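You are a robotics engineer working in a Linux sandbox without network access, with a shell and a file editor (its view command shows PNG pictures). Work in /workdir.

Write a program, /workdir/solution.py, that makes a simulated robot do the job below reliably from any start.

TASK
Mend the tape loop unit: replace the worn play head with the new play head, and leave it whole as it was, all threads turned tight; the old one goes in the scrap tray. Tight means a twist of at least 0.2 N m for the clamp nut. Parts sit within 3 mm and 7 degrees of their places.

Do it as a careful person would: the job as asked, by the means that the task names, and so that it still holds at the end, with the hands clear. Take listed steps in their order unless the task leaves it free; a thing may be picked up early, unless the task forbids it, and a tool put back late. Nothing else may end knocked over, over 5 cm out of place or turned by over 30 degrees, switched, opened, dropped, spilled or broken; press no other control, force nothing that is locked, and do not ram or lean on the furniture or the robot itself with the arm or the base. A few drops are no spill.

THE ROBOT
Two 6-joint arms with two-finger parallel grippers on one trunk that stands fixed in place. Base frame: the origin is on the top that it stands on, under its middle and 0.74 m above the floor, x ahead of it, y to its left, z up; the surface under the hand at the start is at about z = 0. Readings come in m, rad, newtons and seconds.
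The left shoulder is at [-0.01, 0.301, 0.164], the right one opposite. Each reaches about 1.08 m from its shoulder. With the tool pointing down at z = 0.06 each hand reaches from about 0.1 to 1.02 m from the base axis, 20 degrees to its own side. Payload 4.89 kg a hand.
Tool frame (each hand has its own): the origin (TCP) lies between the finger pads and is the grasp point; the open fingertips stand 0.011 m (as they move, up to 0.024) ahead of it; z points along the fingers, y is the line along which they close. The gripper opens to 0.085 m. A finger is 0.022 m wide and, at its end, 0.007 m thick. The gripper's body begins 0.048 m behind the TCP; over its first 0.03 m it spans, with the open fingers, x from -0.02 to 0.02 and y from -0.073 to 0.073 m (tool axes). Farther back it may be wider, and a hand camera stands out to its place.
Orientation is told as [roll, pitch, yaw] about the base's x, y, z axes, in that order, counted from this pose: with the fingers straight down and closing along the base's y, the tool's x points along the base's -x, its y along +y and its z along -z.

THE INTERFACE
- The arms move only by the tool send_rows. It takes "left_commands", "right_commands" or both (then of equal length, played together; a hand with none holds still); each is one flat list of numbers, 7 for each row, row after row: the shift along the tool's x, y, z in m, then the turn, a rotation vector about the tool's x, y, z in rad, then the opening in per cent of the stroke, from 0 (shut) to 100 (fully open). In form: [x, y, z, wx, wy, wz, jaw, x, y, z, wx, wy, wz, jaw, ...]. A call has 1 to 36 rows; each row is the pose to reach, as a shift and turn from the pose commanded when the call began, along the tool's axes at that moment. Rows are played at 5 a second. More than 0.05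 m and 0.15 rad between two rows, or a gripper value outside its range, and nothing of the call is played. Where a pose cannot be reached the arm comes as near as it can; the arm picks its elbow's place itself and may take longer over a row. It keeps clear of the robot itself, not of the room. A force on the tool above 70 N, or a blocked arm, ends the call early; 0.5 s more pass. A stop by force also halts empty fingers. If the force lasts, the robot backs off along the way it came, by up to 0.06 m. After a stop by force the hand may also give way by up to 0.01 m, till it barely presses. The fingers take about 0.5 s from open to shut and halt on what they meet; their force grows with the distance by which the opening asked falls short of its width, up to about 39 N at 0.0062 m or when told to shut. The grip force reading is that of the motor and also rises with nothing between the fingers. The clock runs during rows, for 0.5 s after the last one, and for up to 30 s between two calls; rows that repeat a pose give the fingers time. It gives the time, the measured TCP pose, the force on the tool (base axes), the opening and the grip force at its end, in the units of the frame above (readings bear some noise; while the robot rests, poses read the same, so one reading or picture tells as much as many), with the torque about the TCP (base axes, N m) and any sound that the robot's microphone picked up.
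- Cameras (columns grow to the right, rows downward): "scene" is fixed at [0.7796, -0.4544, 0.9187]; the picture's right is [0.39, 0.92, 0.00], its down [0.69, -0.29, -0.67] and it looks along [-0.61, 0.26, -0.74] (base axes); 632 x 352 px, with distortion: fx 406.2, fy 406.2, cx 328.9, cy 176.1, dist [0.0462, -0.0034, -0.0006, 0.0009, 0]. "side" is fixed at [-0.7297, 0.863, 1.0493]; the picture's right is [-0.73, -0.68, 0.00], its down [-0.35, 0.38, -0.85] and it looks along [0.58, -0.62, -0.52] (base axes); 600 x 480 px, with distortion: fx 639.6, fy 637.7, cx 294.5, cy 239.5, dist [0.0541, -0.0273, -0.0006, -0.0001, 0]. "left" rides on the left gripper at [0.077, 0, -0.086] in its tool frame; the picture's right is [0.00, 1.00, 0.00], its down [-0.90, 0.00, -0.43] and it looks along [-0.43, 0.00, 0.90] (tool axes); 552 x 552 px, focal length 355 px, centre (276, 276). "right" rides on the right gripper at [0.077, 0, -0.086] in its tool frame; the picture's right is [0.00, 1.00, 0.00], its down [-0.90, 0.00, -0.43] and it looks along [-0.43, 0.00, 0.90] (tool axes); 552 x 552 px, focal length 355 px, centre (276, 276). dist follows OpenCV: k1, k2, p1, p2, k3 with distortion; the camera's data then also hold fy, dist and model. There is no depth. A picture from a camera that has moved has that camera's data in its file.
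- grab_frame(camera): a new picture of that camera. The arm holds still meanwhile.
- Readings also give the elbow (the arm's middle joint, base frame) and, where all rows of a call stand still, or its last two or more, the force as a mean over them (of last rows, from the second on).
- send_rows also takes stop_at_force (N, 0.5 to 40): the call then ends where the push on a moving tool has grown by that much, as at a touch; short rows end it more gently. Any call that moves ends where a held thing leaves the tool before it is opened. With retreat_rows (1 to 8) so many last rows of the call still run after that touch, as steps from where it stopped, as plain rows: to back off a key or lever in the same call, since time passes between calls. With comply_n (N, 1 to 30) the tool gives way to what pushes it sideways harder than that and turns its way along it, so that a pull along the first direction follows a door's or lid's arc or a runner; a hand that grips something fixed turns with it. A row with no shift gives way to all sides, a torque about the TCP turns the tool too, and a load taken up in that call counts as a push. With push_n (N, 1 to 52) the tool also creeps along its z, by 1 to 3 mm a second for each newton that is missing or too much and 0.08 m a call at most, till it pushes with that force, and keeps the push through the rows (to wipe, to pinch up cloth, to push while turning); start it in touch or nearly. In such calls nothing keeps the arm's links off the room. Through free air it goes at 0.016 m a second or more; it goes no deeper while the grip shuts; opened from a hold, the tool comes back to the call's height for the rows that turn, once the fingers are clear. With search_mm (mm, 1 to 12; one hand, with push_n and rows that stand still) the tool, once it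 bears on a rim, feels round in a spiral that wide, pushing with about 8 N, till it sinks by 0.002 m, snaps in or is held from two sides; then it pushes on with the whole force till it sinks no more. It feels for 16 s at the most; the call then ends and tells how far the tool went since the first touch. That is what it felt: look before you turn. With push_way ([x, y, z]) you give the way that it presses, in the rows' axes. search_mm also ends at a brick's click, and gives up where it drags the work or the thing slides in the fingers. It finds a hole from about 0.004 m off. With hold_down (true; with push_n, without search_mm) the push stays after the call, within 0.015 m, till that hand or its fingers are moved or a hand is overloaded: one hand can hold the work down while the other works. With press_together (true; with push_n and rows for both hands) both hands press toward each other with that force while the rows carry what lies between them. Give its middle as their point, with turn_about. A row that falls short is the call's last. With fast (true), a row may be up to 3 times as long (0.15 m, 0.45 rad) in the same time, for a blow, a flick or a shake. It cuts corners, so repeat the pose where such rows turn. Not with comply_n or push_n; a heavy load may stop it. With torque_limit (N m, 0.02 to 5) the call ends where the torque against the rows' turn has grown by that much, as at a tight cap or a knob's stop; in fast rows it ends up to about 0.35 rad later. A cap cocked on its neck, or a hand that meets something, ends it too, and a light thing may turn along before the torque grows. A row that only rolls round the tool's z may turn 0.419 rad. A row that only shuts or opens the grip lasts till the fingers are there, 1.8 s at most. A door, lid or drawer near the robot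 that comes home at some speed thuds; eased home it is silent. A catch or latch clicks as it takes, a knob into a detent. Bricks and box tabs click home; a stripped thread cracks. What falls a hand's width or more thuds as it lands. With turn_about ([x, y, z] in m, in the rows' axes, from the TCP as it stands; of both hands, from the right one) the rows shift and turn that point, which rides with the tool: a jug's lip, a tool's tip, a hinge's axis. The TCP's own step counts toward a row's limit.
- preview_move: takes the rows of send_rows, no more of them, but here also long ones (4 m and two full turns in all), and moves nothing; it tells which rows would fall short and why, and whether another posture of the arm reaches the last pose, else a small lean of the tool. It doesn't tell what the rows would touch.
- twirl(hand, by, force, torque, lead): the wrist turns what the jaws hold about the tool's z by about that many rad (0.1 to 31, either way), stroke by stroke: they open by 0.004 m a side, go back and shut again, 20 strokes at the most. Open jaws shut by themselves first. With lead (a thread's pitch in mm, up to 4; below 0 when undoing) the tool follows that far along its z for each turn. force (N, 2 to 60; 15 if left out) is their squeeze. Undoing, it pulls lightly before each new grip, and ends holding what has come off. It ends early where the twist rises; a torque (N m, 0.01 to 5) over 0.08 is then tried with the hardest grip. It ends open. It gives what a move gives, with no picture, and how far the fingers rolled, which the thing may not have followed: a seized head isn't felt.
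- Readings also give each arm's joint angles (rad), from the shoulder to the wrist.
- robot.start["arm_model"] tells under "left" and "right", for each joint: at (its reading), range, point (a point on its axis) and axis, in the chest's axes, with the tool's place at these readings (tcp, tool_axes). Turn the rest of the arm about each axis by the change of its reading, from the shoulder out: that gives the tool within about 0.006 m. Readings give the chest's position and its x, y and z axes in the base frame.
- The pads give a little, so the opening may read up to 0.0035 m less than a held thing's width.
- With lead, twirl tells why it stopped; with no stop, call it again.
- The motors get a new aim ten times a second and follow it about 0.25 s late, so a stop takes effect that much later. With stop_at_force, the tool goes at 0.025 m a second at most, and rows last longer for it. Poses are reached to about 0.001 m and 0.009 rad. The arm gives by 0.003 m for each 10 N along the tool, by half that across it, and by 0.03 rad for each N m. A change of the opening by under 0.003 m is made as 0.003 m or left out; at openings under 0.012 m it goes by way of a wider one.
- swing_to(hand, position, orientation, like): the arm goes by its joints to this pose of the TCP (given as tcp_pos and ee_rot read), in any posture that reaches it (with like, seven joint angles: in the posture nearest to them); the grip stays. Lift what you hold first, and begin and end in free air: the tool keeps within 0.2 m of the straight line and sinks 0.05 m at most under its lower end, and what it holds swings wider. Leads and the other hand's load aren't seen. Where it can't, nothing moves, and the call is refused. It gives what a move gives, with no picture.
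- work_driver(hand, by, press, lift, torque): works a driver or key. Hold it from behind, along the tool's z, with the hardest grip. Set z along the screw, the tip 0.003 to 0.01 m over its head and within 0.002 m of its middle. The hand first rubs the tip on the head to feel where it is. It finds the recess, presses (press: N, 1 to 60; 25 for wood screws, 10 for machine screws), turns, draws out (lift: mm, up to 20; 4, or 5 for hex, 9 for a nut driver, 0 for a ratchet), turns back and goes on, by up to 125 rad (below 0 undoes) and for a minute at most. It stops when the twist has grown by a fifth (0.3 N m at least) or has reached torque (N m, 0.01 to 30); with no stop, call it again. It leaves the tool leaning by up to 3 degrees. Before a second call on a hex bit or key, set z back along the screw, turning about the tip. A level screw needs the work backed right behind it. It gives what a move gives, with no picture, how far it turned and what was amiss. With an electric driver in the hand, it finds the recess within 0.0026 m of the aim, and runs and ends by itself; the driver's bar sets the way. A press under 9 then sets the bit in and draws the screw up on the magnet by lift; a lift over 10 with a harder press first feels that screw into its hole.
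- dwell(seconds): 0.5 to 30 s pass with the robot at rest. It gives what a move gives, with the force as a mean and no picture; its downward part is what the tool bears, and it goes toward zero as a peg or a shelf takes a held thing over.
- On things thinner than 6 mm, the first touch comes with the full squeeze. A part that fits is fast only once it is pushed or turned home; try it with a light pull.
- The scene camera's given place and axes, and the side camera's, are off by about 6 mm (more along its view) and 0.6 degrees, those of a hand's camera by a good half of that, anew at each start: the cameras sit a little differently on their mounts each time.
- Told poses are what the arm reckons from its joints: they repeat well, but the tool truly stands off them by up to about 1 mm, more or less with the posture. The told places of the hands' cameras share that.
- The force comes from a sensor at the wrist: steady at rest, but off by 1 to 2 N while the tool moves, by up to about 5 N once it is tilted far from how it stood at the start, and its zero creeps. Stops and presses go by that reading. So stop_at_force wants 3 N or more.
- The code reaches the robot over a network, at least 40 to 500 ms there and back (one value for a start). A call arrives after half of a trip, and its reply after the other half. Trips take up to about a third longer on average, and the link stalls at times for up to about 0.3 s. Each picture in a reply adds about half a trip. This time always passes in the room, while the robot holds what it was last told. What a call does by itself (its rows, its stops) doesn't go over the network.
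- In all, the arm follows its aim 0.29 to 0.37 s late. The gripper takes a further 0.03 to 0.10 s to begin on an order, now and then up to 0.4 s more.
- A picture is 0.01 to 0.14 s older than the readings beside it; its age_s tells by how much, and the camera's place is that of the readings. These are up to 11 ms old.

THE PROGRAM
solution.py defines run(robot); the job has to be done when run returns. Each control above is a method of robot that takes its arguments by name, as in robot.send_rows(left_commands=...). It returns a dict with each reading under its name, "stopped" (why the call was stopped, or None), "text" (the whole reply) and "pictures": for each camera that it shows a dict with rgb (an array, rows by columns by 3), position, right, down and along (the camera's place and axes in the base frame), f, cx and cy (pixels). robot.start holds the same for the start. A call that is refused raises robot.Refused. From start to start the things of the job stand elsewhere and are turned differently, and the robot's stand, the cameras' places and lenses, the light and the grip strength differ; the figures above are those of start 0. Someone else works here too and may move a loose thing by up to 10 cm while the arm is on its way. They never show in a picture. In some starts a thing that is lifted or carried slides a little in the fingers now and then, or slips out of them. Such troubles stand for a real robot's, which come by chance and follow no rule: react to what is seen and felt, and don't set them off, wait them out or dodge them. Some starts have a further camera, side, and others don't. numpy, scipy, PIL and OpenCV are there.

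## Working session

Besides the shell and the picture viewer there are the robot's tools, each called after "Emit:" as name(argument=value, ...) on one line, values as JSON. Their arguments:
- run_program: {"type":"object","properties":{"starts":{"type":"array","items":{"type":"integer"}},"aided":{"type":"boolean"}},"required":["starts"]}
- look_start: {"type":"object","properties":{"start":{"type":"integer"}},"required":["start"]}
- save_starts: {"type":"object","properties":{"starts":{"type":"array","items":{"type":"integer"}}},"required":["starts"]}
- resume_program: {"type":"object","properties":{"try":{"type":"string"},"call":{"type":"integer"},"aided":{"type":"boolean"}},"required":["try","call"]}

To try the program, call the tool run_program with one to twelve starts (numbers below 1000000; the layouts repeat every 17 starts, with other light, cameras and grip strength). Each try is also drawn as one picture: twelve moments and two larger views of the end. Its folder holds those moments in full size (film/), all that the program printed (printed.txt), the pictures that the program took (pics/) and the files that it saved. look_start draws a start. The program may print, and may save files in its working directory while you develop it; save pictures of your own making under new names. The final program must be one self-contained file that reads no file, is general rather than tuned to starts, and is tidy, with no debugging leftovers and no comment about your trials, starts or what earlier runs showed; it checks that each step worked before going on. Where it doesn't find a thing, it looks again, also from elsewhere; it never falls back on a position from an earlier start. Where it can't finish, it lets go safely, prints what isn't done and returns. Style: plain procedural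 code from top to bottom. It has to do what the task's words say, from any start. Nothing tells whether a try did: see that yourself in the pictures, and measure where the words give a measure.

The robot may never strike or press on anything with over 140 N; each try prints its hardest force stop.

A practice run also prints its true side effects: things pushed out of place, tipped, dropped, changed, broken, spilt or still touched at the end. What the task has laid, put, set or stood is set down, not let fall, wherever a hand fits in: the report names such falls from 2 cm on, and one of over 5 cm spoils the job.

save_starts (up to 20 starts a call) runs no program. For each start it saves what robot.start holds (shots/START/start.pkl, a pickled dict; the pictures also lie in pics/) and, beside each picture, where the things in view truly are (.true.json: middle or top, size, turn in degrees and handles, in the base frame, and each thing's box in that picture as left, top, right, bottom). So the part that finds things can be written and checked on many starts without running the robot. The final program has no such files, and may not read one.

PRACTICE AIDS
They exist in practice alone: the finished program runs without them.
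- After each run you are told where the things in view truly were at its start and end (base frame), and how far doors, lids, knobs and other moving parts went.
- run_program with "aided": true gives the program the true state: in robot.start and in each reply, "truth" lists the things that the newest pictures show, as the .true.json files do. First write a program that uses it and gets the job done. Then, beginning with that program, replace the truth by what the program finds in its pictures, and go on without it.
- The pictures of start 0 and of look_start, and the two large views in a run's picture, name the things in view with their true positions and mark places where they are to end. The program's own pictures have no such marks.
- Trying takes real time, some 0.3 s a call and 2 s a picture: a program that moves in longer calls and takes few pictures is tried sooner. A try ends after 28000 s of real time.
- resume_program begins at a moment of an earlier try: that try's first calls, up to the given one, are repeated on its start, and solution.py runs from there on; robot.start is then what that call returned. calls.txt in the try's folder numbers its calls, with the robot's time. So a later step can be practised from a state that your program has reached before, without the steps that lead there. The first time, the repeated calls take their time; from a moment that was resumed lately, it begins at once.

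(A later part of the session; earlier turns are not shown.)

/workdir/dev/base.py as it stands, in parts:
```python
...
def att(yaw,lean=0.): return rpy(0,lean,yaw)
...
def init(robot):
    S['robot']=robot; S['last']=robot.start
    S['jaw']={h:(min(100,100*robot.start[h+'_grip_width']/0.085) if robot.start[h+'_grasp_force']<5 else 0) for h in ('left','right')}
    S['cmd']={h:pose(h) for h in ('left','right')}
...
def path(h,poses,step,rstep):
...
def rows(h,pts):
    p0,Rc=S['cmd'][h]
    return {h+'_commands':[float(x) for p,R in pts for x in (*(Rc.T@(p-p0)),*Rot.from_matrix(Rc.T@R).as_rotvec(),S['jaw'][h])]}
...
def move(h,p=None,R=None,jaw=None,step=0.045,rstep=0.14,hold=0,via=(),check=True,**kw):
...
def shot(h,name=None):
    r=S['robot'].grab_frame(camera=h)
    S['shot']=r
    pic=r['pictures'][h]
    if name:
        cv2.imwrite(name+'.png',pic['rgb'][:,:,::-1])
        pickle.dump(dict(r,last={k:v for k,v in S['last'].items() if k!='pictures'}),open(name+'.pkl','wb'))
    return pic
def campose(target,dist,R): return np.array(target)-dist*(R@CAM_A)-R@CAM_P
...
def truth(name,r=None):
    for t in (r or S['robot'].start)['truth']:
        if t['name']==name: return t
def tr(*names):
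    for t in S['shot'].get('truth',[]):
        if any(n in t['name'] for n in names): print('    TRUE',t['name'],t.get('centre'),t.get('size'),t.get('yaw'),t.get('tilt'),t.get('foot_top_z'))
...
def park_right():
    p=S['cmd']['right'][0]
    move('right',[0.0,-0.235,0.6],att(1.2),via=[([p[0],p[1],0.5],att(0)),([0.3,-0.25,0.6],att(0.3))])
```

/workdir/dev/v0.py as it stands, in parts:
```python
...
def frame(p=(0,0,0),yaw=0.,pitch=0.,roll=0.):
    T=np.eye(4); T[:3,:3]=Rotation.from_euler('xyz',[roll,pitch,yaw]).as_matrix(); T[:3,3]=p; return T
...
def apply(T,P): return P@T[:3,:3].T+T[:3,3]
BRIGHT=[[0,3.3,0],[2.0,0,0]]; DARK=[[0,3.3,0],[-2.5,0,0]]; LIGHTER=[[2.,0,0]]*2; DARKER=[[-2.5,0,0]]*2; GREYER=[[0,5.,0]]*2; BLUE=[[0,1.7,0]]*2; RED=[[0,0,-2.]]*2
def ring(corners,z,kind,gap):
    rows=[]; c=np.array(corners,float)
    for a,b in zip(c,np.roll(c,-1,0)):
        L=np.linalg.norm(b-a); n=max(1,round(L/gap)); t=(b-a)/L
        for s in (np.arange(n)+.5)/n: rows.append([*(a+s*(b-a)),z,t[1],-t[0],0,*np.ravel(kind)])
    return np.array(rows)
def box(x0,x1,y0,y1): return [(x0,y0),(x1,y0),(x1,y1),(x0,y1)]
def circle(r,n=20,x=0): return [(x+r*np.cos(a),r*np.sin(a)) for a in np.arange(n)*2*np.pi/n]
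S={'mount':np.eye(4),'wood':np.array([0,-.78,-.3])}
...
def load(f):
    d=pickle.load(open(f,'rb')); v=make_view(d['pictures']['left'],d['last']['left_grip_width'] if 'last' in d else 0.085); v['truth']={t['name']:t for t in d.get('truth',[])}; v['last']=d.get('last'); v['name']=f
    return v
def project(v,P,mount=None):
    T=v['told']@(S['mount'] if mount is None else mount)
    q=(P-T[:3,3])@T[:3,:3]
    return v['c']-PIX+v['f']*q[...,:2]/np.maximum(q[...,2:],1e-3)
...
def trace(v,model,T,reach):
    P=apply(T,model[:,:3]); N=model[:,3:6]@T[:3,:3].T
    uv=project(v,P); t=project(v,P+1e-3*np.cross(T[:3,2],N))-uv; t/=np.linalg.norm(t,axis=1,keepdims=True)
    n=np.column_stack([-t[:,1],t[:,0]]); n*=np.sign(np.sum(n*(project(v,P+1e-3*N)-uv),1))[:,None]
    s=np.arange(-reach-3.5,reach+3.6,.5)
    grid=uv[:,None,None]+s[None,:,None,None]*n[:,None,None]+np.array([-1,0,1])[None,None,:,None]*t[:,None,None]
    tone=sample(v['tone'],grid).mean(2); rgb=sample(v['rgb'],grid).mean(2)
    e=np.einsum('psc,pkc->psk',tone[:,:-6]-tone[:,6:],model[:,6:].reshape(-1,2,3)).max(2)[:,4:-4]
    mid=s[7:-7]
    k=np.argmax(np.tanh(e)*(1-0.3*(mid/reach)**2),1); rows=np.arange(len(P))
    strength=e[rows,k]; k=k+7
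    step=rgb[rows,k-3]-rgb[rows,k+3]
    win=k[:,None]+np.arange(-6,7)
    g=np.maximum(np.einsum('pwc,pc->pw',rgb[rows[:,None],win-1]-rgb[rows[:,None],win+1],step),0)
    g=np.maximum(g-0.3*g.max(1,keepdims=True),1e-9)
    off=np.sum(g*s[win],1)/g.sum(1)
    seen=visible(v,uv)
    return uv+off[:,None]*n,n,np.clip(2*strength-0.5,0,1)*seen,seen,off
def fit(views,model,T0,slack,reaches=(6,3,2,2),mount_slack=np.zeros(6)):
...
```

```bash
cd /workdir; cat > dev/t3.py <<'EOF'
import sys; sys.path.insert(0,'dev')
from v0 import *
np.set_printoptions(precision=2,suppress=True,linewidth=200)
deck=[ring(box(-.1423,.1423,-.040,.0943),.072,LIGHTER,.008),ring(box(-.1,.1,.045,.087),.0726,DARKER,.008),ring(box(-.085,.085,-.006,.006),.1374,GREYER,.006)]
def calib(s):
    S['mount']=np.eye(4)
    if s: vs=[load(f'runs/008_start{s}/{n}.pkl') for n in ('cal0','cal1','cal2','cal3','oa','ob','od')]
    else: vs=[load(f'runs/007_start0/{n}.pkl') for n in ('hd_a','hd_b','hd_c','hd_d','sh_a','sh_b','sh_c','bar_a','bar_b')]
    t=vs[0]['truth']['tape loop unit']; T0=frame([*t['centre'][:2],0],np.radians(t['yaw']))@frame([0,-.012,0])
    return fit(vs,np.vstack(deck[:3 if s else 2]),T0,np.array([.01,.01,.0005,.001,.001,.05]),(10,8,5,3,2,2),np.array([.003,.003,.005]+[.006]*3))[0]
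def crop(v,model,T,f,half,size=450):
    c=apply(T,model[:,:3].mean(0)); uv=project(v,c); d=np.linalg.norm(c-v['told'][:3,3]); s=size/(2*half*v['f']/d)
    M=np.array([[-s,0,size/2+s*uv[0]],[0,-s,size/2+s*uv[1]]])
    im=cv2.warpAffine(v['rgb'][:,:,::-1],M,(size,size),flags=cv2.INTER_CUBIC); im=(255*np.clip(im/np.percentile(im,99.5),0,1)**.7).astype(np.uint8)
    for i,p in enumerate(project(v,apply(T,model[:,:3]))@M[:,:2].T+M[:,2]):
        cv2.circle(im,(int(p[0]),int(p[1])),2,(0,255,0) if f[2][i]>.3 and abs(f[4][i])<1 else (0,0,255) if f[3][i] else (255,0,0),-1)
    return im
ims=[]
def test(fs,name,model,half,dyaw=0,z=0,slack=(.005,.005,.0005,.001,.001,.1),T0=None,reaches=(6,3,2,2)):
    vs=[load(f) for f in fs]; t=vs[0]['truth'][name]
    if T0 is None: T0=frame([*t['centre'][:2],z],np.radians(t['yaw']+dyaw))
    T,q,found=fit(vs,model,T0,np.array(slack),reaches)
    print(name,'q %.2f'%q,(T[:3,3]-T0[:3,3])*1000,np.degrees(Rotation.from_matrix(T0[:3,:3].T@T[:3,:3]).as_rotvec()))
    for v,f in zip(vs,found):
        print('    ',np.array([np.median(f[4][m]) if (m:=(model[:,3:5]@n>.9)&(f[2]>.3)).any() else np.nan for n in ((0,-1),(1,0),(0,1),(-1,0))]))
        ims.append(crop(v,model,T,f,half))
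D=[(.011,-.009),(.011,.009)]+[(-.004-.007*np.sin(a),.009*np.cos(a)) for a in np.linspace(0,np.pi,10)]
head=ring(D,.03,BRIGHT,.0022)
if __name__=='__main__':
    calib(2); test([f'runs/008_start2/hd{i}.pkl' for i in (0,1)],'new play head',head,.02,90,.012)
    test([f'runs/008_start2/hd{i}.pkl' for i in (0,)],'spare head pad',ring(box(-.035,.035,-.035,.035),.012,GREYER,.006),.055)
    test([f'runs/008_start2/od.pkl'],'scrap tray',ring(box(-.055,.055,-.055,.055),.022,RED,.008),.09)
    leaf=ring(box(-.21,.21,0,.306),0,BRIGHT,.015); A=frame([0,-.0965,0],roll=np.radians(60)); leaf[:,:3]=apply(A,leaf[:,:3]); leaf[:,3:6]=leaf[:,3:6]@A[:3,:3].T
    test([f'runs/008_start2/{n}.pkl' for n in ('oa','od','ob')],'echo leaflet',leaf,.3,slack=(.01,.01,.002,.05,.001,.05),reaches=(15,10,5,3,2))
    calib(8); test([f'runs/008_start8/hd{i}.pkl' for i in (0,)],'new play head',head,.02,90)
    calib(0)
    test(['runs/007_start0/n1_left.pkl'],'clamp nut',np.vstack([ring(circle(.0125),.013,BRIGHT,.004),ring(circle(.0033,10),.013,LIGHTER,.004)*[1,1,1,-1,-1,1,1,1,1,1,1,1]]),.02)
    test(['runs/007_start0/bar_left.pkl'],'clamp bar',ring(box(-.089,.089,-.009,.009),.009,BLUE,.005),.11)
    test(['runs/007_start0/sh_left.pkl'],'head shield',ring(box(-.0485,.0485,-.0145,.0145),.011,DARK,.004),.06)
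    test(['runs/007_start0/cover_left.pkl'],'head cover',ring(box(-.085,.085,-.006,.006),.0654,GREYER,.005),.13)
    while len(ims)%4: ims.append(ims[0]*0)
    cv2.imwrite('tmp/m.png',np.vstack([np.hstack(ims[i:i+4]) for i in range(0,len(ims),4)]))
EOF
python - <<'EOF'
s=open('/workdir/dev/v0.py').read()
a=s.index("    uv=project(v,P); t=project"); b=s.index("    s=np.arange(-reach")
s=s[:a]+"""    uv=project(v,P); n=project(v,P+1e-3*N)-uv; n/=np.linalg.norm(n,axis=1,keepdims=True)+1e-9
    t=n[:,::-1]*[-1,1]
"""+s[b:]
open('/workdir/dev/v0.py','w').write(s)
EOF
python dev/t3.py
```

```text
new play head q 1.00 [-0.42  0.34 -0.1 ] [ 0.   -0.    0.69]
     [-0.36 -0.11 -0.38 -0.78]
     [-0.53 -0.41 -0.25 -0.46]
spare head pad q 0.92 [-0.53 -0.2  -0.44] [-0.   -0.   -0.22]
     [-0.3  -0.39 -0.64 -0.37]
scrap tray q 0.65 [-2.83 -1.12 -0.06] [-0.    0.    0.16]
     [-2.54 -2.63 -0.18 -0.12]
echo leaflet q 0.78 [1.   0.48 2.89] [ 1.99  0.   -0.42]
     [ nan 2.71  nan 0.4 ]
     [ nan 0.72  nan  nan]
     [  nan   nan   nan -0.28]
new play head q 1.00 [-0.1  -0.2  -0.12] [ 0.    0.   -0.46]
     [-0.34 -0.26 -0.33 -0.79]
clamp nut q 1.00 [ 1.45 -0.16 -0.2 ] [ 0.   -0.    2.39]
     [-0.55  0.2  -0.77 -0.33]
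clamp bar q 1.00 [ 0.47 -0.12 -0.57] [-0.    0.01  0.19]
     [-0.14 -0.51 -0.14 -0.19]
head shield q 0.73 [ 1.28  0.47 -0.7 ] [0.   0.   0.21]
     [-0.58 -1.77 -0.56 -0.03]
head cover q 0.49 [ 0.74  0.66 -0.07] [-0.    0.    0.07]
     [-0.2    nan -0.08 -0.01]
```

View /workdir/tmp/m.png

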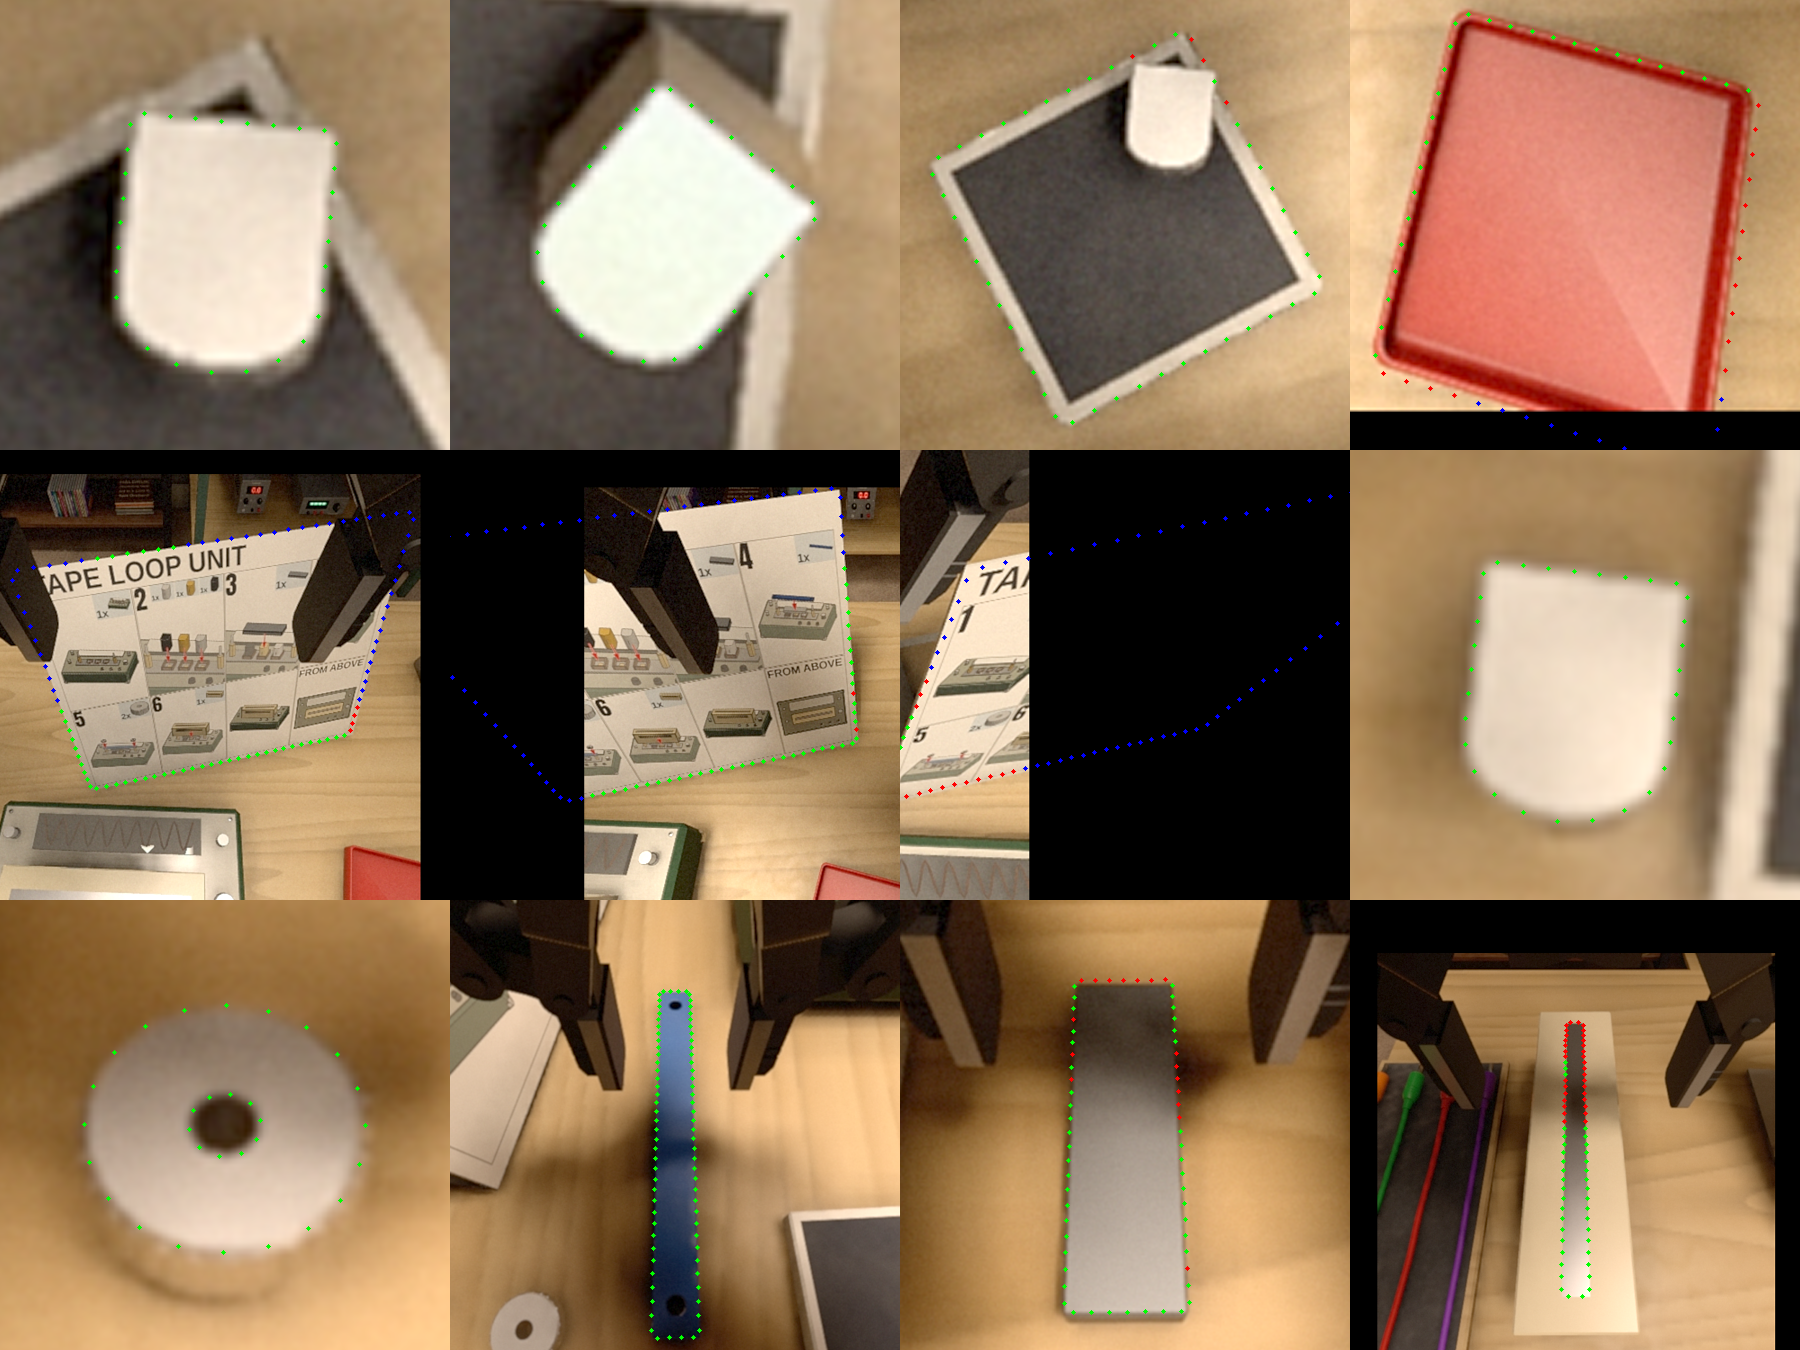

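```bash
cd /workdir; cat > dev/e12.py <<'EOF'
import re
def trylook(h,t,d,R,name,via=()):
    try:
        move(h,campose(t,d,R),R,via=via); shot(h,name)
    except Trouble: print('   skipped',name)
def run(robot):
    init(robot)
    h='left'
    park_right()
    move(h,[0.55,0.35,0.42],att(0,0.3),via=[([*S['cmd'][h][0][:2],0.43],None)]); shot(h,'oc')
    if abs(robot.start['left_tcp_pos'][0]-0.5602)<0.002:
        move(h,[0.45,0.35,0.3],att(0))
        for lean in (0,0.35,0.7,-0.35):
          for az in (-0.9,-0.3):
            for dy in ((0,-1.57,1.57) if lean==0 else (0,-0.9,0.9)):
                out=[]
                for z in (0.03,0.08,0.13,0.2,0.3):
                    R=att(az+dy,lean); b=np.array([0.06,0.42,z]); e=np.array([np.cos(az),np.sin(az),0])
                    rs=np.arange(0.44,0.09,-0.01)
                    t=robot.preview_move(**rows(h,[(b+r*e,R) for r in rs]))['text']
                    m=re.search(r'rows? (\d+)',t)
                    out.append(None if 'every row' in t else round(rs[int(m.group(1))-1],2) if m else t)
                print('REACH lean',lean,'az',az,'dyaw',dy,out)
        print(t)
    move(h,[0.36,0.33,0.42],att(0,0.2)); shot(h,'ob')
    n=np.array(truth('new play head')['centre'])
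    move(h,[0.30,0.0,0.42],att(0,0.15)); shot(h,'oa')
    move(h,[0.27,-0.22,0.36],att(0,0.15)); shot(h,'od')
    C=truth('head cover'); c=np.array(C['centre']); yaw=np.radians(C['yaw']+90)
    u=np.array([np.sin(yaw),-np.cos(yaw),0])
    for i,(y,t,d) in enumerate([(np.pi/2,0.03,0.25),(0,0,0.25),(-np.pi/2,-0.03,0.25),(-np.pi,0,0.25)]):
        trylook(h,c+u*t+[0,0,-0.02],d,att(yaw+y*0.999,0.1),f'cal{i}')
    move(h,c+[0,0,0.14],att(yaw-np.pi/2)); shot(h,'pre')
    a=np.arctan2(n[1]-0.42,n[0]-0.06)
    move(h,[0.30,0.3,0.33],att(a*0.5))
    for i,(y,l,d) in enumerate([(0,0.5,0.22),(0.6,0.8,0.2)]):
        trylook(h,n,d,att(max(a,-0.3)+y,l),f'hd{i}')
    tr('new')
EOF
cat dev/base.py dev/e12.py > solution.py
```

```text
(no output)
```

Emit:
run_program(starts=[0,1,4,5,6,7,9,10,12,13,14,15], aided=true)

```text
start 0: the program ran to its end; ended at 60 s after 159 calls; force stops 0; side effects: none; picture: runs/013_start0/film.png
truly, at the start (base frame, m): tape loop unit middle [0.196, -0.108, 0.066], turned -86.0 degrees; new play head middle [0.16, 0.183, 0.011], turned -86.0 degrees; head cover middle [0.184, -0.109, 0.105], turned -86.0 degrees; echo scrap top [0.24, -0.363, 0.004], turned -89.0 degrees; echo leaflet middle [0.463, -0.039, 0.133], turned -94.0 degrees; red kids t-shirt middle [0.452, -0.618, 0.044], its own corners (two of the hem, then the upper outer ends) [[0.446, -0.558, 0.01], [0.46, -0.619, 0.006], [0.349, -0.661, 0.005], [0.534, -0.571, 0.005]], the middle of its top edge [0.422, -0.663, 0.009], 16% lying open; merch bin middle [0.44, -0.613, 0.043], turned -90.0 degrees
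truly, at the end (base frame, m): tape loop unit middle [0.196, -0.108, 0.066], turned -86.0 degrees; new play head middle [0.16, 0.183, 0.011], turned -86.0 degrees; head cover middle [0.184, -0.109, 0.105], turned -86.0 degrees; echo scrap top [0.24, -0.363, 0.004], turned -89.0 degrees; spare head pad middle [0.22, 0.2, 0.006], turned -83.0 degrees; purple mini plug middle [0.242, 0.407, 0.014], turned 90.0 degrees; red mini plug middle [0.242, 0.439, 0.014], turned 90.0 degrees; green mini plug middle [0.242, 0.471, 0.014], turned 90.0 degrees; purple mini lead middle [0.395, 0.407, 0.011]; red mini lead middle [0.395, 0.439, 0.011]; orange mini plug middle [0.242, 0.503, 0.014], turned 90.0 degrees; left lead board middle [0.395, 0.455, 0.004], turned -90.0 degrees; green mini lead middle [0.395, 0.471, 0.011]; echo leaflet middle [0.463, -0.039, 0.133], turned -94.0 degrees; orange mini lead middle [0.395, 0.503, 0.011]; purple mini plug middle [0.548, 0.407, 0.014], turned -90.0 degrees
0.15), np.float64(0.15), np.float64(0.14), None]
REACH lean -0.35 az -0.9 dyaw 0 [np.float64(0.34), np.float64(0.31), np.float64(0.25), np.float64(0.21), np.float64(0.21)]
REACH lean -0.35 az -0.9 dyaw -0.9 [np.float64(0.29), np.float64(0.25), np.float64(0.25), np.float64(0.23), np.float64(0.18)]
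REACH lean -0.35 az -0.9 dyaw 0.9 [np.float64(0.3), np.float64(0.27), np.float64(0.22), np.float64(0.16), np.float64(0.16)]
REACH lean -0.35 az -0.3 dyaw 0 [np.float64(0.34), np.float64(0.31), np.float64(0.25), np.float64(0.24), np.float64(0.24)]
REACH lean -0.35 az -0.3 dyaw -0.9 [np.float64(0.29), np.float64(0.25), np.float64(0.25), np.float64(0.24), np.float64(0.23)]
REACH lean -0.35 az -0.3 dyaw 0.9 [np.float64(0.3), np.float64(0.27), np.float64(0.22), np.float64(0.16), np.float64(0.16)]
left hand would fall short: row 29, 30, 31, 32, 33, 34, 35 (row 29: the arm can't take that pose from this posture; short by 0.009 m and 0.0 rad; no clear posture reaches the last pose from here; it does with the tool turned by [0.209, 0.14, 0.087] rad about the base axes)
l mv [360.1, 330.1, 420.5] err [0.1, 0.1, 0.5] [-2, -3, 3] F [0.4, -0.4, -0.8] T [0.08, 0.07, -0.03] w 0.0852 0.1 t 29.6 
l mv [299.6, 0.4, 420.1] err [-0.4, 0.4, 0.1] [2, 0, -2] F [0.4, -0.3, 0.2] T [0.06, 0.06, 0.01] w 0.0852 0.0 t 32.3 
l mv [270.1, -219.5, 360.6] err [0.1, 0.5, 0.6] [2, 0, -2] F [-0.3, -0.6, -0.1] T [0.11, -0.04, -0.01] w 0.0852 0.1 t 34.7 
l mv [186.9, -154.9, 226.8] err [-0.3, 0.6, -0.2] [0, 0, 2] F [0.2, -0.3, 0.2] T [0.08, 0.01, 0.02] w 0.0852 0.0 t 38.3 
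l mv [167.7, -110.4, 227.3] err [0.2, -0.2, 0.3] [-2, 1, 1] F [-0.4, -0.5, 0.0] T [0.09, -0.09, 0.0] w 0.0852 0.0 t 41.9 
l mv [180.9, -62.4, 227.3] err [0.2, 0.1, 0.3] [3, 4, 1] F [-0.2, -0.5, -0.1] T [0.1, -0.04, -0.01] w 0.0852 0.0 t 45.5 
l mv [200.3, -107.5, 227.4] err [-0.2, 0.3, 0.4] [2, -1, -1] F [-0.5, -0.1, -0.3] T [0.03, -0.06, 0.01] w 0.0852 0.0 t 49.0 
l mv [184.0, -108.9, 245.3] err [0.0, 0.1, 0.3] [0, 4, 0] F [0.0, -0.3, -0.2] T [0.07, -0.02, -0.02] w 0.0852 0.0 t 52.6 
l mv [299.2, 299.5, 330.0] err [-0.8, -0.5, 0.0] [-7, 2, 3] F [-0.4, -0.3, -0.1] T [0.08, -0.07, -0.01] w 0.0852 0.0 t 55.8 
l mv [196.2, 172.5, 118.4] err [-0.5, 0.8, 0.1] [4, 0, 1] F [-0.1, 0.3, -0.5] T [-0.01, 0.02, 0.05] w 0.0852 0.0 t 58.0 
l mv [218.9, 201.0, 84.3] err [0.2, -0.2, 0.9] [0, 1, -1] F [0.2, 0.4, -0.7] T [-0.06, 0.03, 0.09] w 0.0852 0.1 t 60.2 
    TRUE new play head [0.16, 0.183, 0.011] [0.018, 0.022, 0.03] -86.0 90 [-0.001, 0.023]

start 1: the program ran to its end; ended at 45 s after 37 calls; force stops 0; side effects: none; picture: runs/013_start1/film.png
truly, at the start (base frame, m): tape loop unit middle [0.216, 0.124, 0.066], turned -90.0 degrees; new play head middle [0.219, 0.33, 0.009], turned 7.0 degrees; head cover middle [0.204, 0.124, 0.105], turned -90.0 degrees; echo scrap top [0.205, -0.172, 0.004], turned -63.0 degrees; echo leaflet middle [0.469, 0.101, 0.133], turned -80.0 degrees; purple mini lead middle [0.395, 0.607, 0.011]; purple mini plug middle [0.549, 0.607, 0.014], turned -90.0 degrees; red mini lead middle [0.395, 0.639, 0.011]; red mini plug middle [0.549, 0.639, 0.014], turned -90.0 degrees; left lead board middle [0.395, 0.655, 0.004], turned -90.0 degrees; green mini lead middle [0.395, 0.671, 0.011]
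truly, at the end (base frame, m): tape loop unit middle [0.216, 0.124, 0.066], turned -90.0 degrees; new play head middle [0.219, 0.33, 0.009], turned 7.0 degrees; head cover middle [0.204, 0.124, 0.105], turned -90.0 degrees; echo scrap top [0.205, -0.172, 0.004], turned -63.0 degrees; spare head pad middle [0.216, 0.392, 0.006], turned -86.0 degrees; purple mini plug middle [0.242, 0.607, 0.014], turned 90.0 degrees; purple mini lead middle [0.395, 0.607, 0.011]; red mini plug middle [0.242, 0.639, 0.014], turned 90.0 degrees; echo leaflet middle [0.469, 0.101, 0.133], turned -80.0 degrees; red mini lead middle [0.395, 0.639, 0.011]; left lead board middle [0.395, 0.655, 0.004], turned -90.0 degrees; green mini lead middle [0.395, 0.671, 0.011]; purple mini plug middle [0.549, 0.607, 0.014], turned -90.0 degrees; orange mini lead middle [0.395, 0.703, 0.011]; red mini plug middle [0.549, 0.639, 0.014], turned -90.0 degrees; green mini plug middle [0.549, 0.671, 0.014], turned -90.0 degrees
r mv [0.4, -235.9, 600.4] err [0.4, -0.9, 0.4] [-3, -2, 1] F [0.3, -0.1, -0.2] T [0.0, 0.03, 0.0] w 0.0851 0.1 t 4.9 
l mv [550.0, 349.9, 420.1] err [0.0, -0.1, 0.1] [4, -1, 1] F [-0.1, 0.7, 0.7] T [-0.11, -0.03, 0.06] w 0.0851 0.0 t 7.2 
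l mv [359.3, 330.4, 419.9] err [-0.7, 0.4, -0.1] [0, -1, 2] F [0.3, 0.2, -0.1] T [-0.01, 0.05, 0.02] w 0.0851 0.1 t 9.8 
l mv [299.6, 0.4, 420.2] err [-0.4, 0.4, 0.2] [2, 2, -4] F [-0.2, 0.2, -0.2] T [-0.04, -0.02, 0.02] w 0.0851 0.1 t 13.0 
l mv [269.7, -219.9, 360.5] err [-0.3, 0.1, 0.5] [0, 2, -4] F [-0.4, 0.7, 0.5] T [-0.1, -0.04, 0.03] w 0.0851 0.0 t 15.8 
l mv [203.9, 77.5, 227.4] err [-0.1, 0.1, 0.4] [-8, 0, 0] F [-0.3, 0.0, -0.1] T [0.01, -0.05, 0.01] w 0.0851 0.2 t 19.9 
l mv [187.3, 124.2, 227.1] err [-0.1, 0.2, 0.1] [-4, 3, 0] F [0.4, -0.1, -0.4] T [0.02, 0.04, 0.01] w 0.0851 0.1 t 23.9 
l mv [203.6, 170.8, 227.5] err [-0.4, 0.2, 0.5] [-2, 3, 3] F [-0.2, 0.2, -0.4] T [-0.02, -0.04, -0.01] w 0.0851 0.0 t 27.9 
l mv [219.9, 124.4, 227.4] err [-0.7, 0.3, 0.4] [-2, -2, -2] F [0.2, 0.4, -0.8] T [-0.06, 0.04, -0.02] w 0.0851 0.0 t 31.9 
l mv [204.2, 124.1, 245.7] err [0.2, 0.1, 0.7] [-2, 0, -2] F [-0.3, 1.0, -0.3] T [-0.13, -0.04, -0.01] w 0.0851 0.1 t 35.9 
l mv [299.9, 300.4, 330.5] err [-0.1, 0.4, 0.5] [-3, 4, 1] F [-0.4, 0.2, -0.1] T [-0.03, -0.08, 0.0] w 0.0851 0.1 t 39.5 
l mv [254.8, 319.3, 116.7] err [-0.9, 0.6, 0.4] [1, 3, 0] F [0.0, 0.1, -0.3] T [-0.03, 0.0, 0.07] w 0.0851 0.1 t 41.6 
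l mv [276.9, 348.3, 82.1] err [-0.8, 0.1, 0.7] [1, -3, -3] F [-0.8, 0.3, 0.1] T [-0.08, -0.11, 0.14] w 0.0851 0.0 t 44.2 
    TRUE new play head [0.219, 0.33, 0.009] [0.018, 0.022, 0.03] 7.0 90 [0.0, 0.018]

start 4: the program ran to its end; ended at 38 s after 37 calls; force stops 0; side effects: none; picture: runs/013_start4/film.png
truly, at the start (base frame, m): tape loop unit middle [0.218, 0.125, 0.066], turned -86.0 degrees; new play head middle [0.273, 0.374, 0.015], turned -28.0 degrees; head cover middle [0.206, 0.124, 0.105], turned -86.0 degrees; echo scrap top [0.242, -0.211, 0.004], turned -59.0 degrees; echo leaflet middle [0.492, 0.104, 0.133], turned -96.0 degrees; purple mini lead middle [0.395, 0.607, 0.011]; red mini lead middle [0.395, 0.639, 0.011]; purple mini plug middle [0.549, 0.607, 0.014], turned -90.0 degrees; left lead board middle [0.395, 0.655, 0.004], turned -90.0 degrees; green mini lead middle [0.395, 0.671, 0.011]; red mini plug middle [0.549, 0.639, 0.014], turned -90.0 degrees; green mini plug middle [0.549, 0.671, 0.014], turned -90.0 degrees; orange mini lead middle [0.395, 0.703, 0.011]; orange mini plug middle [0.549, 0.703, 0.014], turned -90.0 degrees; orange mini plug middle [0.242, 0.703, 0.014], turned 90.0 degrees; spare head pad middle [0.225, 0.393, 0.006], turned -93.0 degrees
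truly, at the end (base frame, m): tape loop unit middle [0.218, 0.125, 0.066], turned -86.0 degrees; new play head middle [0.273, 0.374, 0.015], turned -28.0 degrees; head cover middle [0.206, 0.124, 0.105], turned -86.0 degrees; echo scrap top [0.242, -0.211, 0.004], turned -59.0 degrees; spare head pad middle [0.225, 0.393, 0.006], turned -93.0 degrees; purple mini lead middle [0.395, 0.607, 0.011]; red mini lead middle [0.395, 0.639, 0.011]; left lead board middle [0.395, 0.655, 0.004], turned -90.0 degrees; green mini lead middle [0.395, 0.671, 0.011]; orange mini lead middle [0.395, 0.703, 0.011]; orange mini plug middle [0.242, 0.703, 0.014], turned 90.0 degrees; echo leaflet middle [0.492, 0.104, 0.133], turned -96.0 degrees
r mv [0.2, -235.8, 599.8] err [0.2, -0.8, -0.2] [-1, -4, -1] F [-0.1, -0.7, 0.1] T [0.12, -0.01, 0.02] w 0.0853 0.0 t 4.8 
l mv [549.2, 349.6, 419.7] err [-0.8, -0.4, -0.3] [5, -3, -3] F [0.0, 0.5, 1.2] T [-0.07, -0.01, 0.01] w 0.0853 0.1 t 7.3 
l mv [359.8, 330.5, 419.9] err [-0.2, 0.5, -0.1] [0, 1, -2] F [0.0, 0.3, 0.5] T [-0.03, 0.01, -0.02] w 0.0853 0.0 t 9.3 
l mv [299.3, -0.3, 420.1] err [-0.7, -0.3, 0.1] [4, 0, -4] F [0.0, 0.6, 0.6] T [-0.09, 0.01, 0.0] w 0.0853 0.1 t 11.9 
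l mv [269.4, -219.8, 359.9] err [-0.6, 0.2, -0.1] [4, 0, -4] F [-0.1, 0.2, -0.1] T [-0.03, 0.03, 0.0] w 0.0853 0.1 t 14.0 
l mv [209.5, 77.6, 226.9] err [0.3, 0.1, -0.1] [-1, -3, -4] F [-0.4, -0.3, 0.4] T [0.06, -0.04, -0.01] w 0.0853 0.0 t 17.4 
l mv [189.3, 123.1, 226.8] err [-0.2, 0.3, -0.2] [-5, 1, 3] F [0.3, -0.4, 0.3] T [0.1, 0.04, -0.03] w 0.0853 0.1 t 20.7 
l mv [202.4, 170.8, 227.3] err [-0.3, 0.3, 0.3] [-1, -2, 0] F [-0.2, -0.6, -0.4] T [0.09, -0.04, -0.01] w 0.0853 0.0 t 24.1 
l mv [222.0, 125.6, 227.2] err [-0.5, 0.4, 0.2] [0, 4, 1] F [0.3, 0.2, -0.1] T [-0.04, 0.05, -0.02] w 0.0853 0.0 t 27.5 
l mv [205.7, 124.6, 245.4] err [-0.3, 0.6, 0.4] [0, 0, 4] F [0.1, 0.2, -0.3] T [-0.03, 0.01, -0.03] w 0.0853 0.0 t 30.8 
l mv [300.0, 300.3, 330.3] err [0.0, 0.3, 0.3] [0, -2, 3] F [-0.1, -0.2, 0.2] T [0.05, -0.02, -0.02] w 0.0853 0.1 t 33.8 
l mv [310.0, 366.1, 122.1] err [-0.5, 0.2, -0.2] [-2, 5, 1] F [0.2, 0.1, 0.8] T [0.0, -0.02, 0.02] w 0.0853 0.1 t 35.6 
l mv [329.7, 397.7, 87.9] err [-0.2, 0.5, 0.5] [0, 3, 0] F [0.6, 0.3, 0.7] T [0.04, 0.05, 0.01] w 0.0853 0.1 t 37.6 
    TRUE new play head [0.273, 0.374, 0.015] [0.018, 0.022, 0.03] -28.0 0 [0.0, 0.03]

start 5: the program ran to its end; ended at 44 s after 37 calls; force stops 0; side effects: none; picture: runs/013_start5/film.png
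truly, at the start (base frame, m): tape loop unit middle [0.215, 0.029, 0.066], turned -108.0 degrees; new play head middle [0.279, 0.333, 0.015], turned -112.0 degrees; head cover middle [0.203, 0.033, 0.105], turned -108.0 degrees; echo scrap top [0.247, -0.288, 0.004], turned -69.0 degrees; red kids t-shirt middle [0.452, -0.518, 0.044], its own corners (two of the hem, then the upper outer ends) [[0.446, -0.458, 0.01], [0.46, -0.519, 0.006], [0.349, -0.561, 0.005], [0.534, -0.471, 0.005]], the middle of its top edge [0.422, -0.563, 0.009], 16% lying open; echo leaflet middle [0.495, -0.013, 0.133], turned -98.0 degrees; merch bin middle [0.44, -0.513, 0.043], turned -90.0 degrees
truly, at the end (base frame, m): tape loop unit middle [0.215, 0.029, 0.066], turned -108.0 degrees; new play head middle [0.279, 0.333, 0.015], turned -112.0 degrees; head cover middle [0.203, 0.033, 0.105], turned -108.0 degrees; echo scrap top [0.247, -0.288, 0.004], turned -69.0 degrees; spare head pad middle [0.233, 0.302, 0.006], turned -87.0 degrees; purple mini lead middle [0.395, 0.507, 0.011]; purple mini plug middle [0.242, 0.507, 0.014], turned 90.0 degrees; red mini lead middle [0.395, 0.539, 0.011]; red mini plug middle [0.242, 0.539, 0.014], turned 90.0 degrees; left lead board middle [0.395, 0.555, 0.004], turned -90.0 degrees; green mini lead middle [0.395, 0.571, 0.011]; green mini plug middle [0.242, 0.571, 0.014], turned 90.0 degrees; orange mini lead middle [0.395, 0.603, 0.011]; purple mini plug middle [0.549, 0.507, 0.014], turned -90.0 degrees; red mini plug middle [0.549, 0.539, 0.014], turned -90.0 degrees; green mini plug middle [0.549, 0.571, 0.014], turned -90.0 degrees
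r mv [0.2, -235.1, 599.6] err [0.2, -0.1, -0.4] [-3, -2, 3] F [0.7, -0.1, 0.2] T [0.04, 0.09, -0.01] w 0.0853 0.0 t 5.0 
l mv [550.0, 350.2, 420.5] err [0.0, 0.2, 0.5] [-4, -3, -1] F [-0.2, -0.3, 0.4] T [0.08, -0.04, -0.01] w 0.0853 0.0 t 6.9 
l mv [360.4, 330.3, 419.4] err [0.4, 0.3, -0.6] [-2, 1, 0] F [-0.2, 0.3, 0.2] T [-0.02, -0.02, 0.01] w 0.0853 0.1 t 9.4 
l mv [299.5, -0.0, 420.3] err [-0.5, -0.0, 0.3] [0, 0, -3] F [0.7, 0.5, 0.5] T [-0.03, 0.07, 0.01] w 0.0853 0.1 t 12.6 
l mv [269.9, -220.3, 360.7] err [-0.1, -0.3, 0.7] [-2, 0, -3] F [-0.5, 0.7, 0.4] T [-0.08, -0.07, 0.03] w 0.0853 0.0 t 15.3 
l mv [188.2, -11.2, 227.0] err [-0.4, 0.1, 0.0] [-3, 2, 0] F [-1.1, -0.1, -0.5] T [0.07, -0.15, 0.03] w 0.0853 0.2 t 18.6 
l mv [187.4, 38.9, 227.4] err [0.2, 0.8, 0.4] [-4, 2, -3] F [-0.3, -0.5, -0.5] T [0.11, -0.04, -0.02] w 0.0853 0.1 t 22.5 
l mv [217.7, 77.5, 226.9] err [0.3, 0.2, -0.1] [1, 4, -1] F [-0.2, -0.3, -0.8] T [0.08, -0.03, 0.01] w 0.0853 0.1 t 26.5 
l mv [218.8, 28.1, 227.4] err [0.0, 0.2, 0.4] [-3, 2, -2] F [-0.4, 0.7, -0.8] T [-0.07, -0.08, -0.02] w 0.0853 0.0 t 30.4 
l mv [203.3, 32.9, 245.5] err [0.3, -0.1, 0.5] [1, 2, 4] F [-0.4, 0.6, -0.5] T [-0.05, -0.05, -0.03] w 0.0853 0.1 t 34.5 
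l mv [300.1, 300.5, 330.3] err [0.1, 0.5, 0.3] [-2, 2, -2] F [0.0, -0.3, -0.5] T [0.08, 0.0, 0.0] w 0.0853 0.0 t 38.7 
l mv [314.9, 322.2, 122.6] err [-0.8, 0.5, 0.3] [-1, 3, -1] F [-1.1, 0.5, -0.2] T [-0.01, -0.13, 0.01] w 0.0853 0.0 t 40.8 
l mv [338.0, 351.6, 87.8] err [0.3, 0.4, 0.4] [-2, 1, 1] F [-2.2, 1.3, 0.5] T [-0.08, -0.27, 0.21] w 0.0853 0.0 t 43.4 
    TRUE new play head [0.279, 0.333, 0.015] [0.018, 0.022, 0.03] -112.0 0 [0.0, 0.03]

start 6: the program ran to its end; ended at 41 s after 37 calls; force stops 0; side effects: none; picture: runs/013_start6/film.png
truly, at the start (base frame, m): tape loop unit middle [0.227, 0.074, 0.066], turned -100.0 degrees; new play head middle [0.248, 0.341, 0.015], turned -122.0 degrees; head cover middle [0.215, 0.076, 0.105], turned -100.0 degrees; echo scrap top [0.256, -0.192, 0.004], turned -77.0 degrees; echo leaflet middle [0.518, 0.11, 0.133], turned -80.0 degrees; red kids t-shirt middle [0.452, -0.418, 0.044], its own corners (two of the hem, then the upper outer ends) [[0.446, -0.358, 0.01], [0.46, -0.419, 0.006], [0.349, -0.461, 0.005], [0.534, -0.371, 0.005]], the middle of its top edge [0.422, -0.463, 0.009], 16% lying open
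truly, at the end (base frame, m): tape loop unit middle [0.227, 0.074, 0.066], turned -100.0 degrees; new play head middle [0.248, 0.341, 0.015], turned -122.0 degrees; head cover middle [0.215, 0.076, 0.105], turned -100.0 degrees; echo scrap top [0.256, -0.192, 0.004], turned -77.0 degrees; spare head pad middle [0.236, 0.39, 0.006], turned -90.0 degrees; purple mini plug middle [0.242, 0.607, 0.014], turned 90.0 degrees; purple mini lead middle [0.395, 0.607, 0.011]; red mini plug middle [0.242, 0.639, 0.014], turned 90.0 degrees; red mini lead middle [0.395, 0.639, 0.011]; left lead board middle [0.395, 0.655, 0.004], turned -90.0 degrees; echo leaflet middle [0.518, 0.11, 0.133], turned -80.0 degrees; green mini plug middle [0.242, 0.671, 0.014], turned 90.0 degrees; green mini lead middle [0.395, 0.671, 0.011]; purple mini plug middle [0.549, 0.607, 0.014], turned -90.0 degrees; orange mini plug middle [0.242, 0.703, 0.014], turned 90.0 degrees; orange mini lead middle [0.395, 0.703, 0.011]
r mv [0.0, -235.2, 600.0] err [0.0, -0.2, 0.0] [-1, 3, 3] F [-0.2, -0.1, 0.3] T [0.01, -0.02, 0.01] w 0.0851 0.0 t 4.7 
l mv [549.3, 350.5, 420.1] err [-0.7, 0.5, 0.1] [2, 1, -1] F [0.2, -0.9, -0.9] T [0.13, 0.07, -0.04] w 0.0851 0.0 t 6.4 
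l mv [359.3, 330.6, 419.5] err [-0.7, 0.6, -0.5] [-2, 2, 2] F [0.3, -0.8, 0.2] T [0.12, 0.06, -0.02] w 0.0851 0.0 t 8.7 
l mv [299.8, -0.1, 419.5] err [-0.2, -0.1, -0.5] [5, 5, -4] F [0.8, -0.3, 0.0] T [0.02, 0.12, -0.01] w 0.0851 0.1 t 11.7 
l mv [269.1, -219.7, 359.4] err [-0.9, 0.3, -0.6] [5, 4, -4] F [0.2, 0.0, -0.2] T [-0.01, 0.05, 0.0] w 0.0851 0.0 t 14.3 
l mv [206.9, 30.6, 227.3] err [0.0, 0.5, 0.3] [1, 2, -2] F [0.0, -0.3, 0.4] T [0.04, -0.01, 0.0] w 0.0851 0.1 t 17.8 
l mv [198.2, 79.8, 227.1] err [-0.5, 0.9, 0.1] [-2, -2, -6] F [0.4, -0.4, 0.1] T [0.05, 0.05, -0.02] w 0.0851 0.0 t 21.4 
l mv [223.0, 122.6, 227.3] err [-0.1, 0.7, 0.3] [-1, 4, -2] F [0.3, -0.4, 0.0] T [0.04, 0.04, 0.01] w 0.0851 0.0 t 25.1 
l mv [230.8, 74.0, 226.8] err [-0.5, 0.8, -0.2] [2, 0, 2] F [-0.2, 0.0, -0.2] T [-0.02, -0.03, 0.0] w 0.0851 0.1 t 28.8 
l mv [214.8, 76.7, 245.3] err [-0.2, 0.7, 0.3] [0, 2, 3] F [0.9, -0.3, -0.2] T [0.04, 0.12, 0.0] w 0.0851 0.0 t 32.5 
l mv [299.5, 300.7, 330.5] err [-0.5, 0.7, 0.5] [1, 5, 2] F [0.0, -0.5, -0.1] T [0.06, 0.01, 0.0] w 0.0851 0.1 t 36.2 
l mv [284.0, 329.9, 122.1] err [-0.7, 0.2, -0.2] [0, -1, 3] F [0.1, 0.2, -0.2] T [-0.01, 0.06, 0.01] w 0.0851 0.1 t 38.4 
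l mv [305.9, 359.5, 87.4] err [-0.8, 0.3, 0.0] [1, 7, 2] F [-1.0, -1.4, -1.3] T [0.15, 0.07, -0.12] w 0.0851 0.1 t 40.7 
    TRUE new play head [0.248, 0.341, 0.015] [0.018, 0.022, 0.03] -122.0 0 [0.0, 0.03]

start 7: the program ran to its end; ended at 37 s after 37 calls; force stops 0; side effects: none; picture: runs/013_start7/film.png
truly, at the start (base frame, m): tape loop unit middle [0.172, 0.089, 0.066], turned -83.0 degrees; new play head middle [0.273, 0.403, 0.009], turned 65.0 degrees; head cover middle [0.16, 0.088, 0.105], turned -83.0 degrees; echo scrap top [0.233, -0.19, 0.004], turned -75.0 degrees; echo leaflet middle [0.464, 0.057, 0.133], turned -80.0 degrees
truly, at the end (base frame, m): tape loop unit middle [0.172, 0.089, 0.066], turned -83.0 degrees; new play head middle [0.273, 0.403, 0.009], turned 65.0 degrees; head cover middle [0.16, 0.088, 0.105], turned -83.0 degrees; echo scrap top [0.233, -0.19, 0.004], turned -75.0 degrees; spare head pad middle [0.215, 0.413, 0.006], turned -105.0 degrees; purple mini lead middle [0.395, 0.607, 0.011]; purple mini plug middle [0.242, 0.607, 0.014], turned 90.0 degrees; red mini lead middle [0.395, 0.639, 0.011]; red mini plug middle [0.242, 0.639, 0.014], turned 90.0 degrees; left lead board middle [0.395, 0.655, 0.004], turned -90.0 degrees; green mini lead middle [0.395, 0.671, 0.011]; green mini plug middle [0.242, 0.671, 0.014], turned 90.0 degrees; orange mini lead middle [0.395, 0.703, 0.011]; purple mini plug middle [0.549, 0.607, 0.014], turned -90.0 degrees; orange mini plug middle [0.242, 0.703, 0.014], turned 90.0 degrees; red mini plug middle [0.549, 0.639, 0.014], turned -90.0 degrees
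r mv [-0.5, -235.6, 599.8] err [-0.5, -0.6, -0.2] [0, -5, 2] F [0.1, -0.4, 0.2] T [0.07, 0.03, 0.01] w 0.0853 0.0 t 5.0 
l mv [549.6, 350.7, 420.2] err [-0.4, 0.7, 0.2] [-5, -1, -2] F [-0.6, -0.7, 0.2] T [0.07, -0.1, -0.03] w 0.0853 0.1 t 6.5 
l mv [359.3, 330.4, 419.3] err [-0.7, 0.4, -0.7] [0, -1, 0] F [0.0, 0.0, 0.1] T [0.01, 0.0, -0.01] w 0.0853 0.0 t 8.3 
l mv [299.6, -0.4, 420.2] err [-0.4, -0.4, 0.2] [0, -2, -4] F [-0.3, -0.6, -0.7] T [0.06, -0.03, -0.02] w 0.0853 0.1 t 10.8 
l mv [269.9, -219.9, 359.5] err [-0.1, 0.1, -0.5] [-4, -1, -3] F [-0.3, 0.5, -0.1] T [-0.07, -0.04, 0.01] w 0.0853 0.1 t 13.0 
l mv [165.5, 41.8, 227.0] err [-0.2, 0.0, 0.0] [-2, -5, 3] F [-0.6, -0.6, 0.2] T [0.12, -0.08, 0.01] w 0.0853 0.1 t 16.5 
l mv [143.8, 86.0, 226.9] err [0.3, 0.0, -0.1] [-2, -3, -2] F [-0.6, -0.6, -0.2] T [0.09, -0.08, -0.02] w 0.0853 0.0 t 19.7 
l mv [154.4, 134.0, 227.1] err [0.1, -0.2, 0.1] [1, 0, -2] F [-0.4, -1.1, -0.7] T [0.17, -0.08, -0.01] w 0.0853 0.2 t 23.0 
l mv [176.5, 90.3, 227.1] err [0.0, 0.2, 0.1] [-4, -1, 0] F [-0.1, -0.2, 0.1] T [0.05, -0.02, 0.0] w 0.0853 0.1 t 26.3 
l mv [160.3, 87.8, 245.5] err [0.3, -0.2, 0.5] [4, 2, 2] F [0.1, -0.5, -0.3] T [0.08, 0.01, -0.01] w 0.0853 0.0 t 29.5 
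l mv [299.6, 300.7, 330.1] err [-0.4, 0.7, 0.1] [-5, 2, 2] F [0.1, -1.3, -0.4] T [0.21, -0.01, -0.01] w 0.0853 0.0 t 32.6 
l mv [310.9, 400.4, 115.8] err [-0.4, 0.5, -0.5] [-6, 1, 4] F [-0.7, -0.7, 0.0] T [0.09, -0.11, -0.05] w 0.0853 0.1 t 34.5 
l mv [326.1, 433.8, 81.1] err [-0.2, 0.3, -0.3] [-1, 4, 4] F [0.0, 1.0, 0.1] T [-0.11, 0.0, 0.08] w 0.0853 0.0 t 36.4 
    TRUE new play head [0.273, 0.403, 0.009] [0.018, 0.022, 0.03] 65.0 90 [0.0, 0.018]

start 9: the program ran to its end; ended at 41 s after 37 calls; force stops 0; side effects: none; picture: runs/013_start9/film.png
truly, at the start (base frame, m): tape loop unit middle [0.216, 0.002, 0.066], turned -82.0 degrees; new play head middle [0.237, 0.281, 0.027], turned -38.0 degrees; head cover middle [0.204, 0.0, 0.105], turned -82.0 degrees; echo scrap top [0.22, -0.356, 0.004], turned -82.0 degrees; echo leaflet middle [0.483, -0.115, 0.133], turned -82.0 degrees; red kids t-shirt middle [0.452, -0.568, 0.044], its own corners (two of the hem, then the upper outer ends) [[0.446, -0.508, 0.01], [0.46, -0.569, 0.006], [0.349, -0.611, 0.005], [0.534, -0.521, 0.005]], the middle of its top edge [0.422, -0.613, 0.009], 16% lying open; merch bin middle [0.44, -0.563, 0.043], turned -90.0 degrees; purple mini plug middle [0.549, 0.457, 0.014], turned -90.0 degrees
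truly, at the end (base frame, m): tape loop unit middle [0.216, 0.002, 0.066], turned -82.0 degrees; new play head middle [0.237, 0.281, 0.027], turned -38.0 degrees; head cover middle [0.204, 0.0, 0.105], turned -82.0 degrees; echo scrap top [0.22, -0.356, 0.004], turned -82.0 degrees; spare head pad middle [0.207, 0.276, 0.006], turned -76.0 degrees; purple mini plug middle [0.242, 0.457, 0.014], turned 90.0 degrees; purple mini lead middle [0.395, 0.457, 0.011]; red mini plug middle [0.242, 0.489, 0.014], turned 90.0 degrees; red mini lead middle [0.395, 0.489, 0.011]; green mini plug middle [0.242, 0.521, 0.014], turned 90.0 degrees; left lead board middle [0.395, 0.505, 0.004], turned -90.0 degrees; green mini lead middle [0.395, 0.521, 0.011]; orange mini plug middle [0.242, 0.553, 0.014], turned 90.0 degrees; orange mini lead middle [0.395, 0.553, 0.011]; purple mini plug middle [0.549, 0.457, 0.014], turned -90.0 degrees; red mini plug middle [0.549, 0.489, 0.014], turned -90.0 degrees
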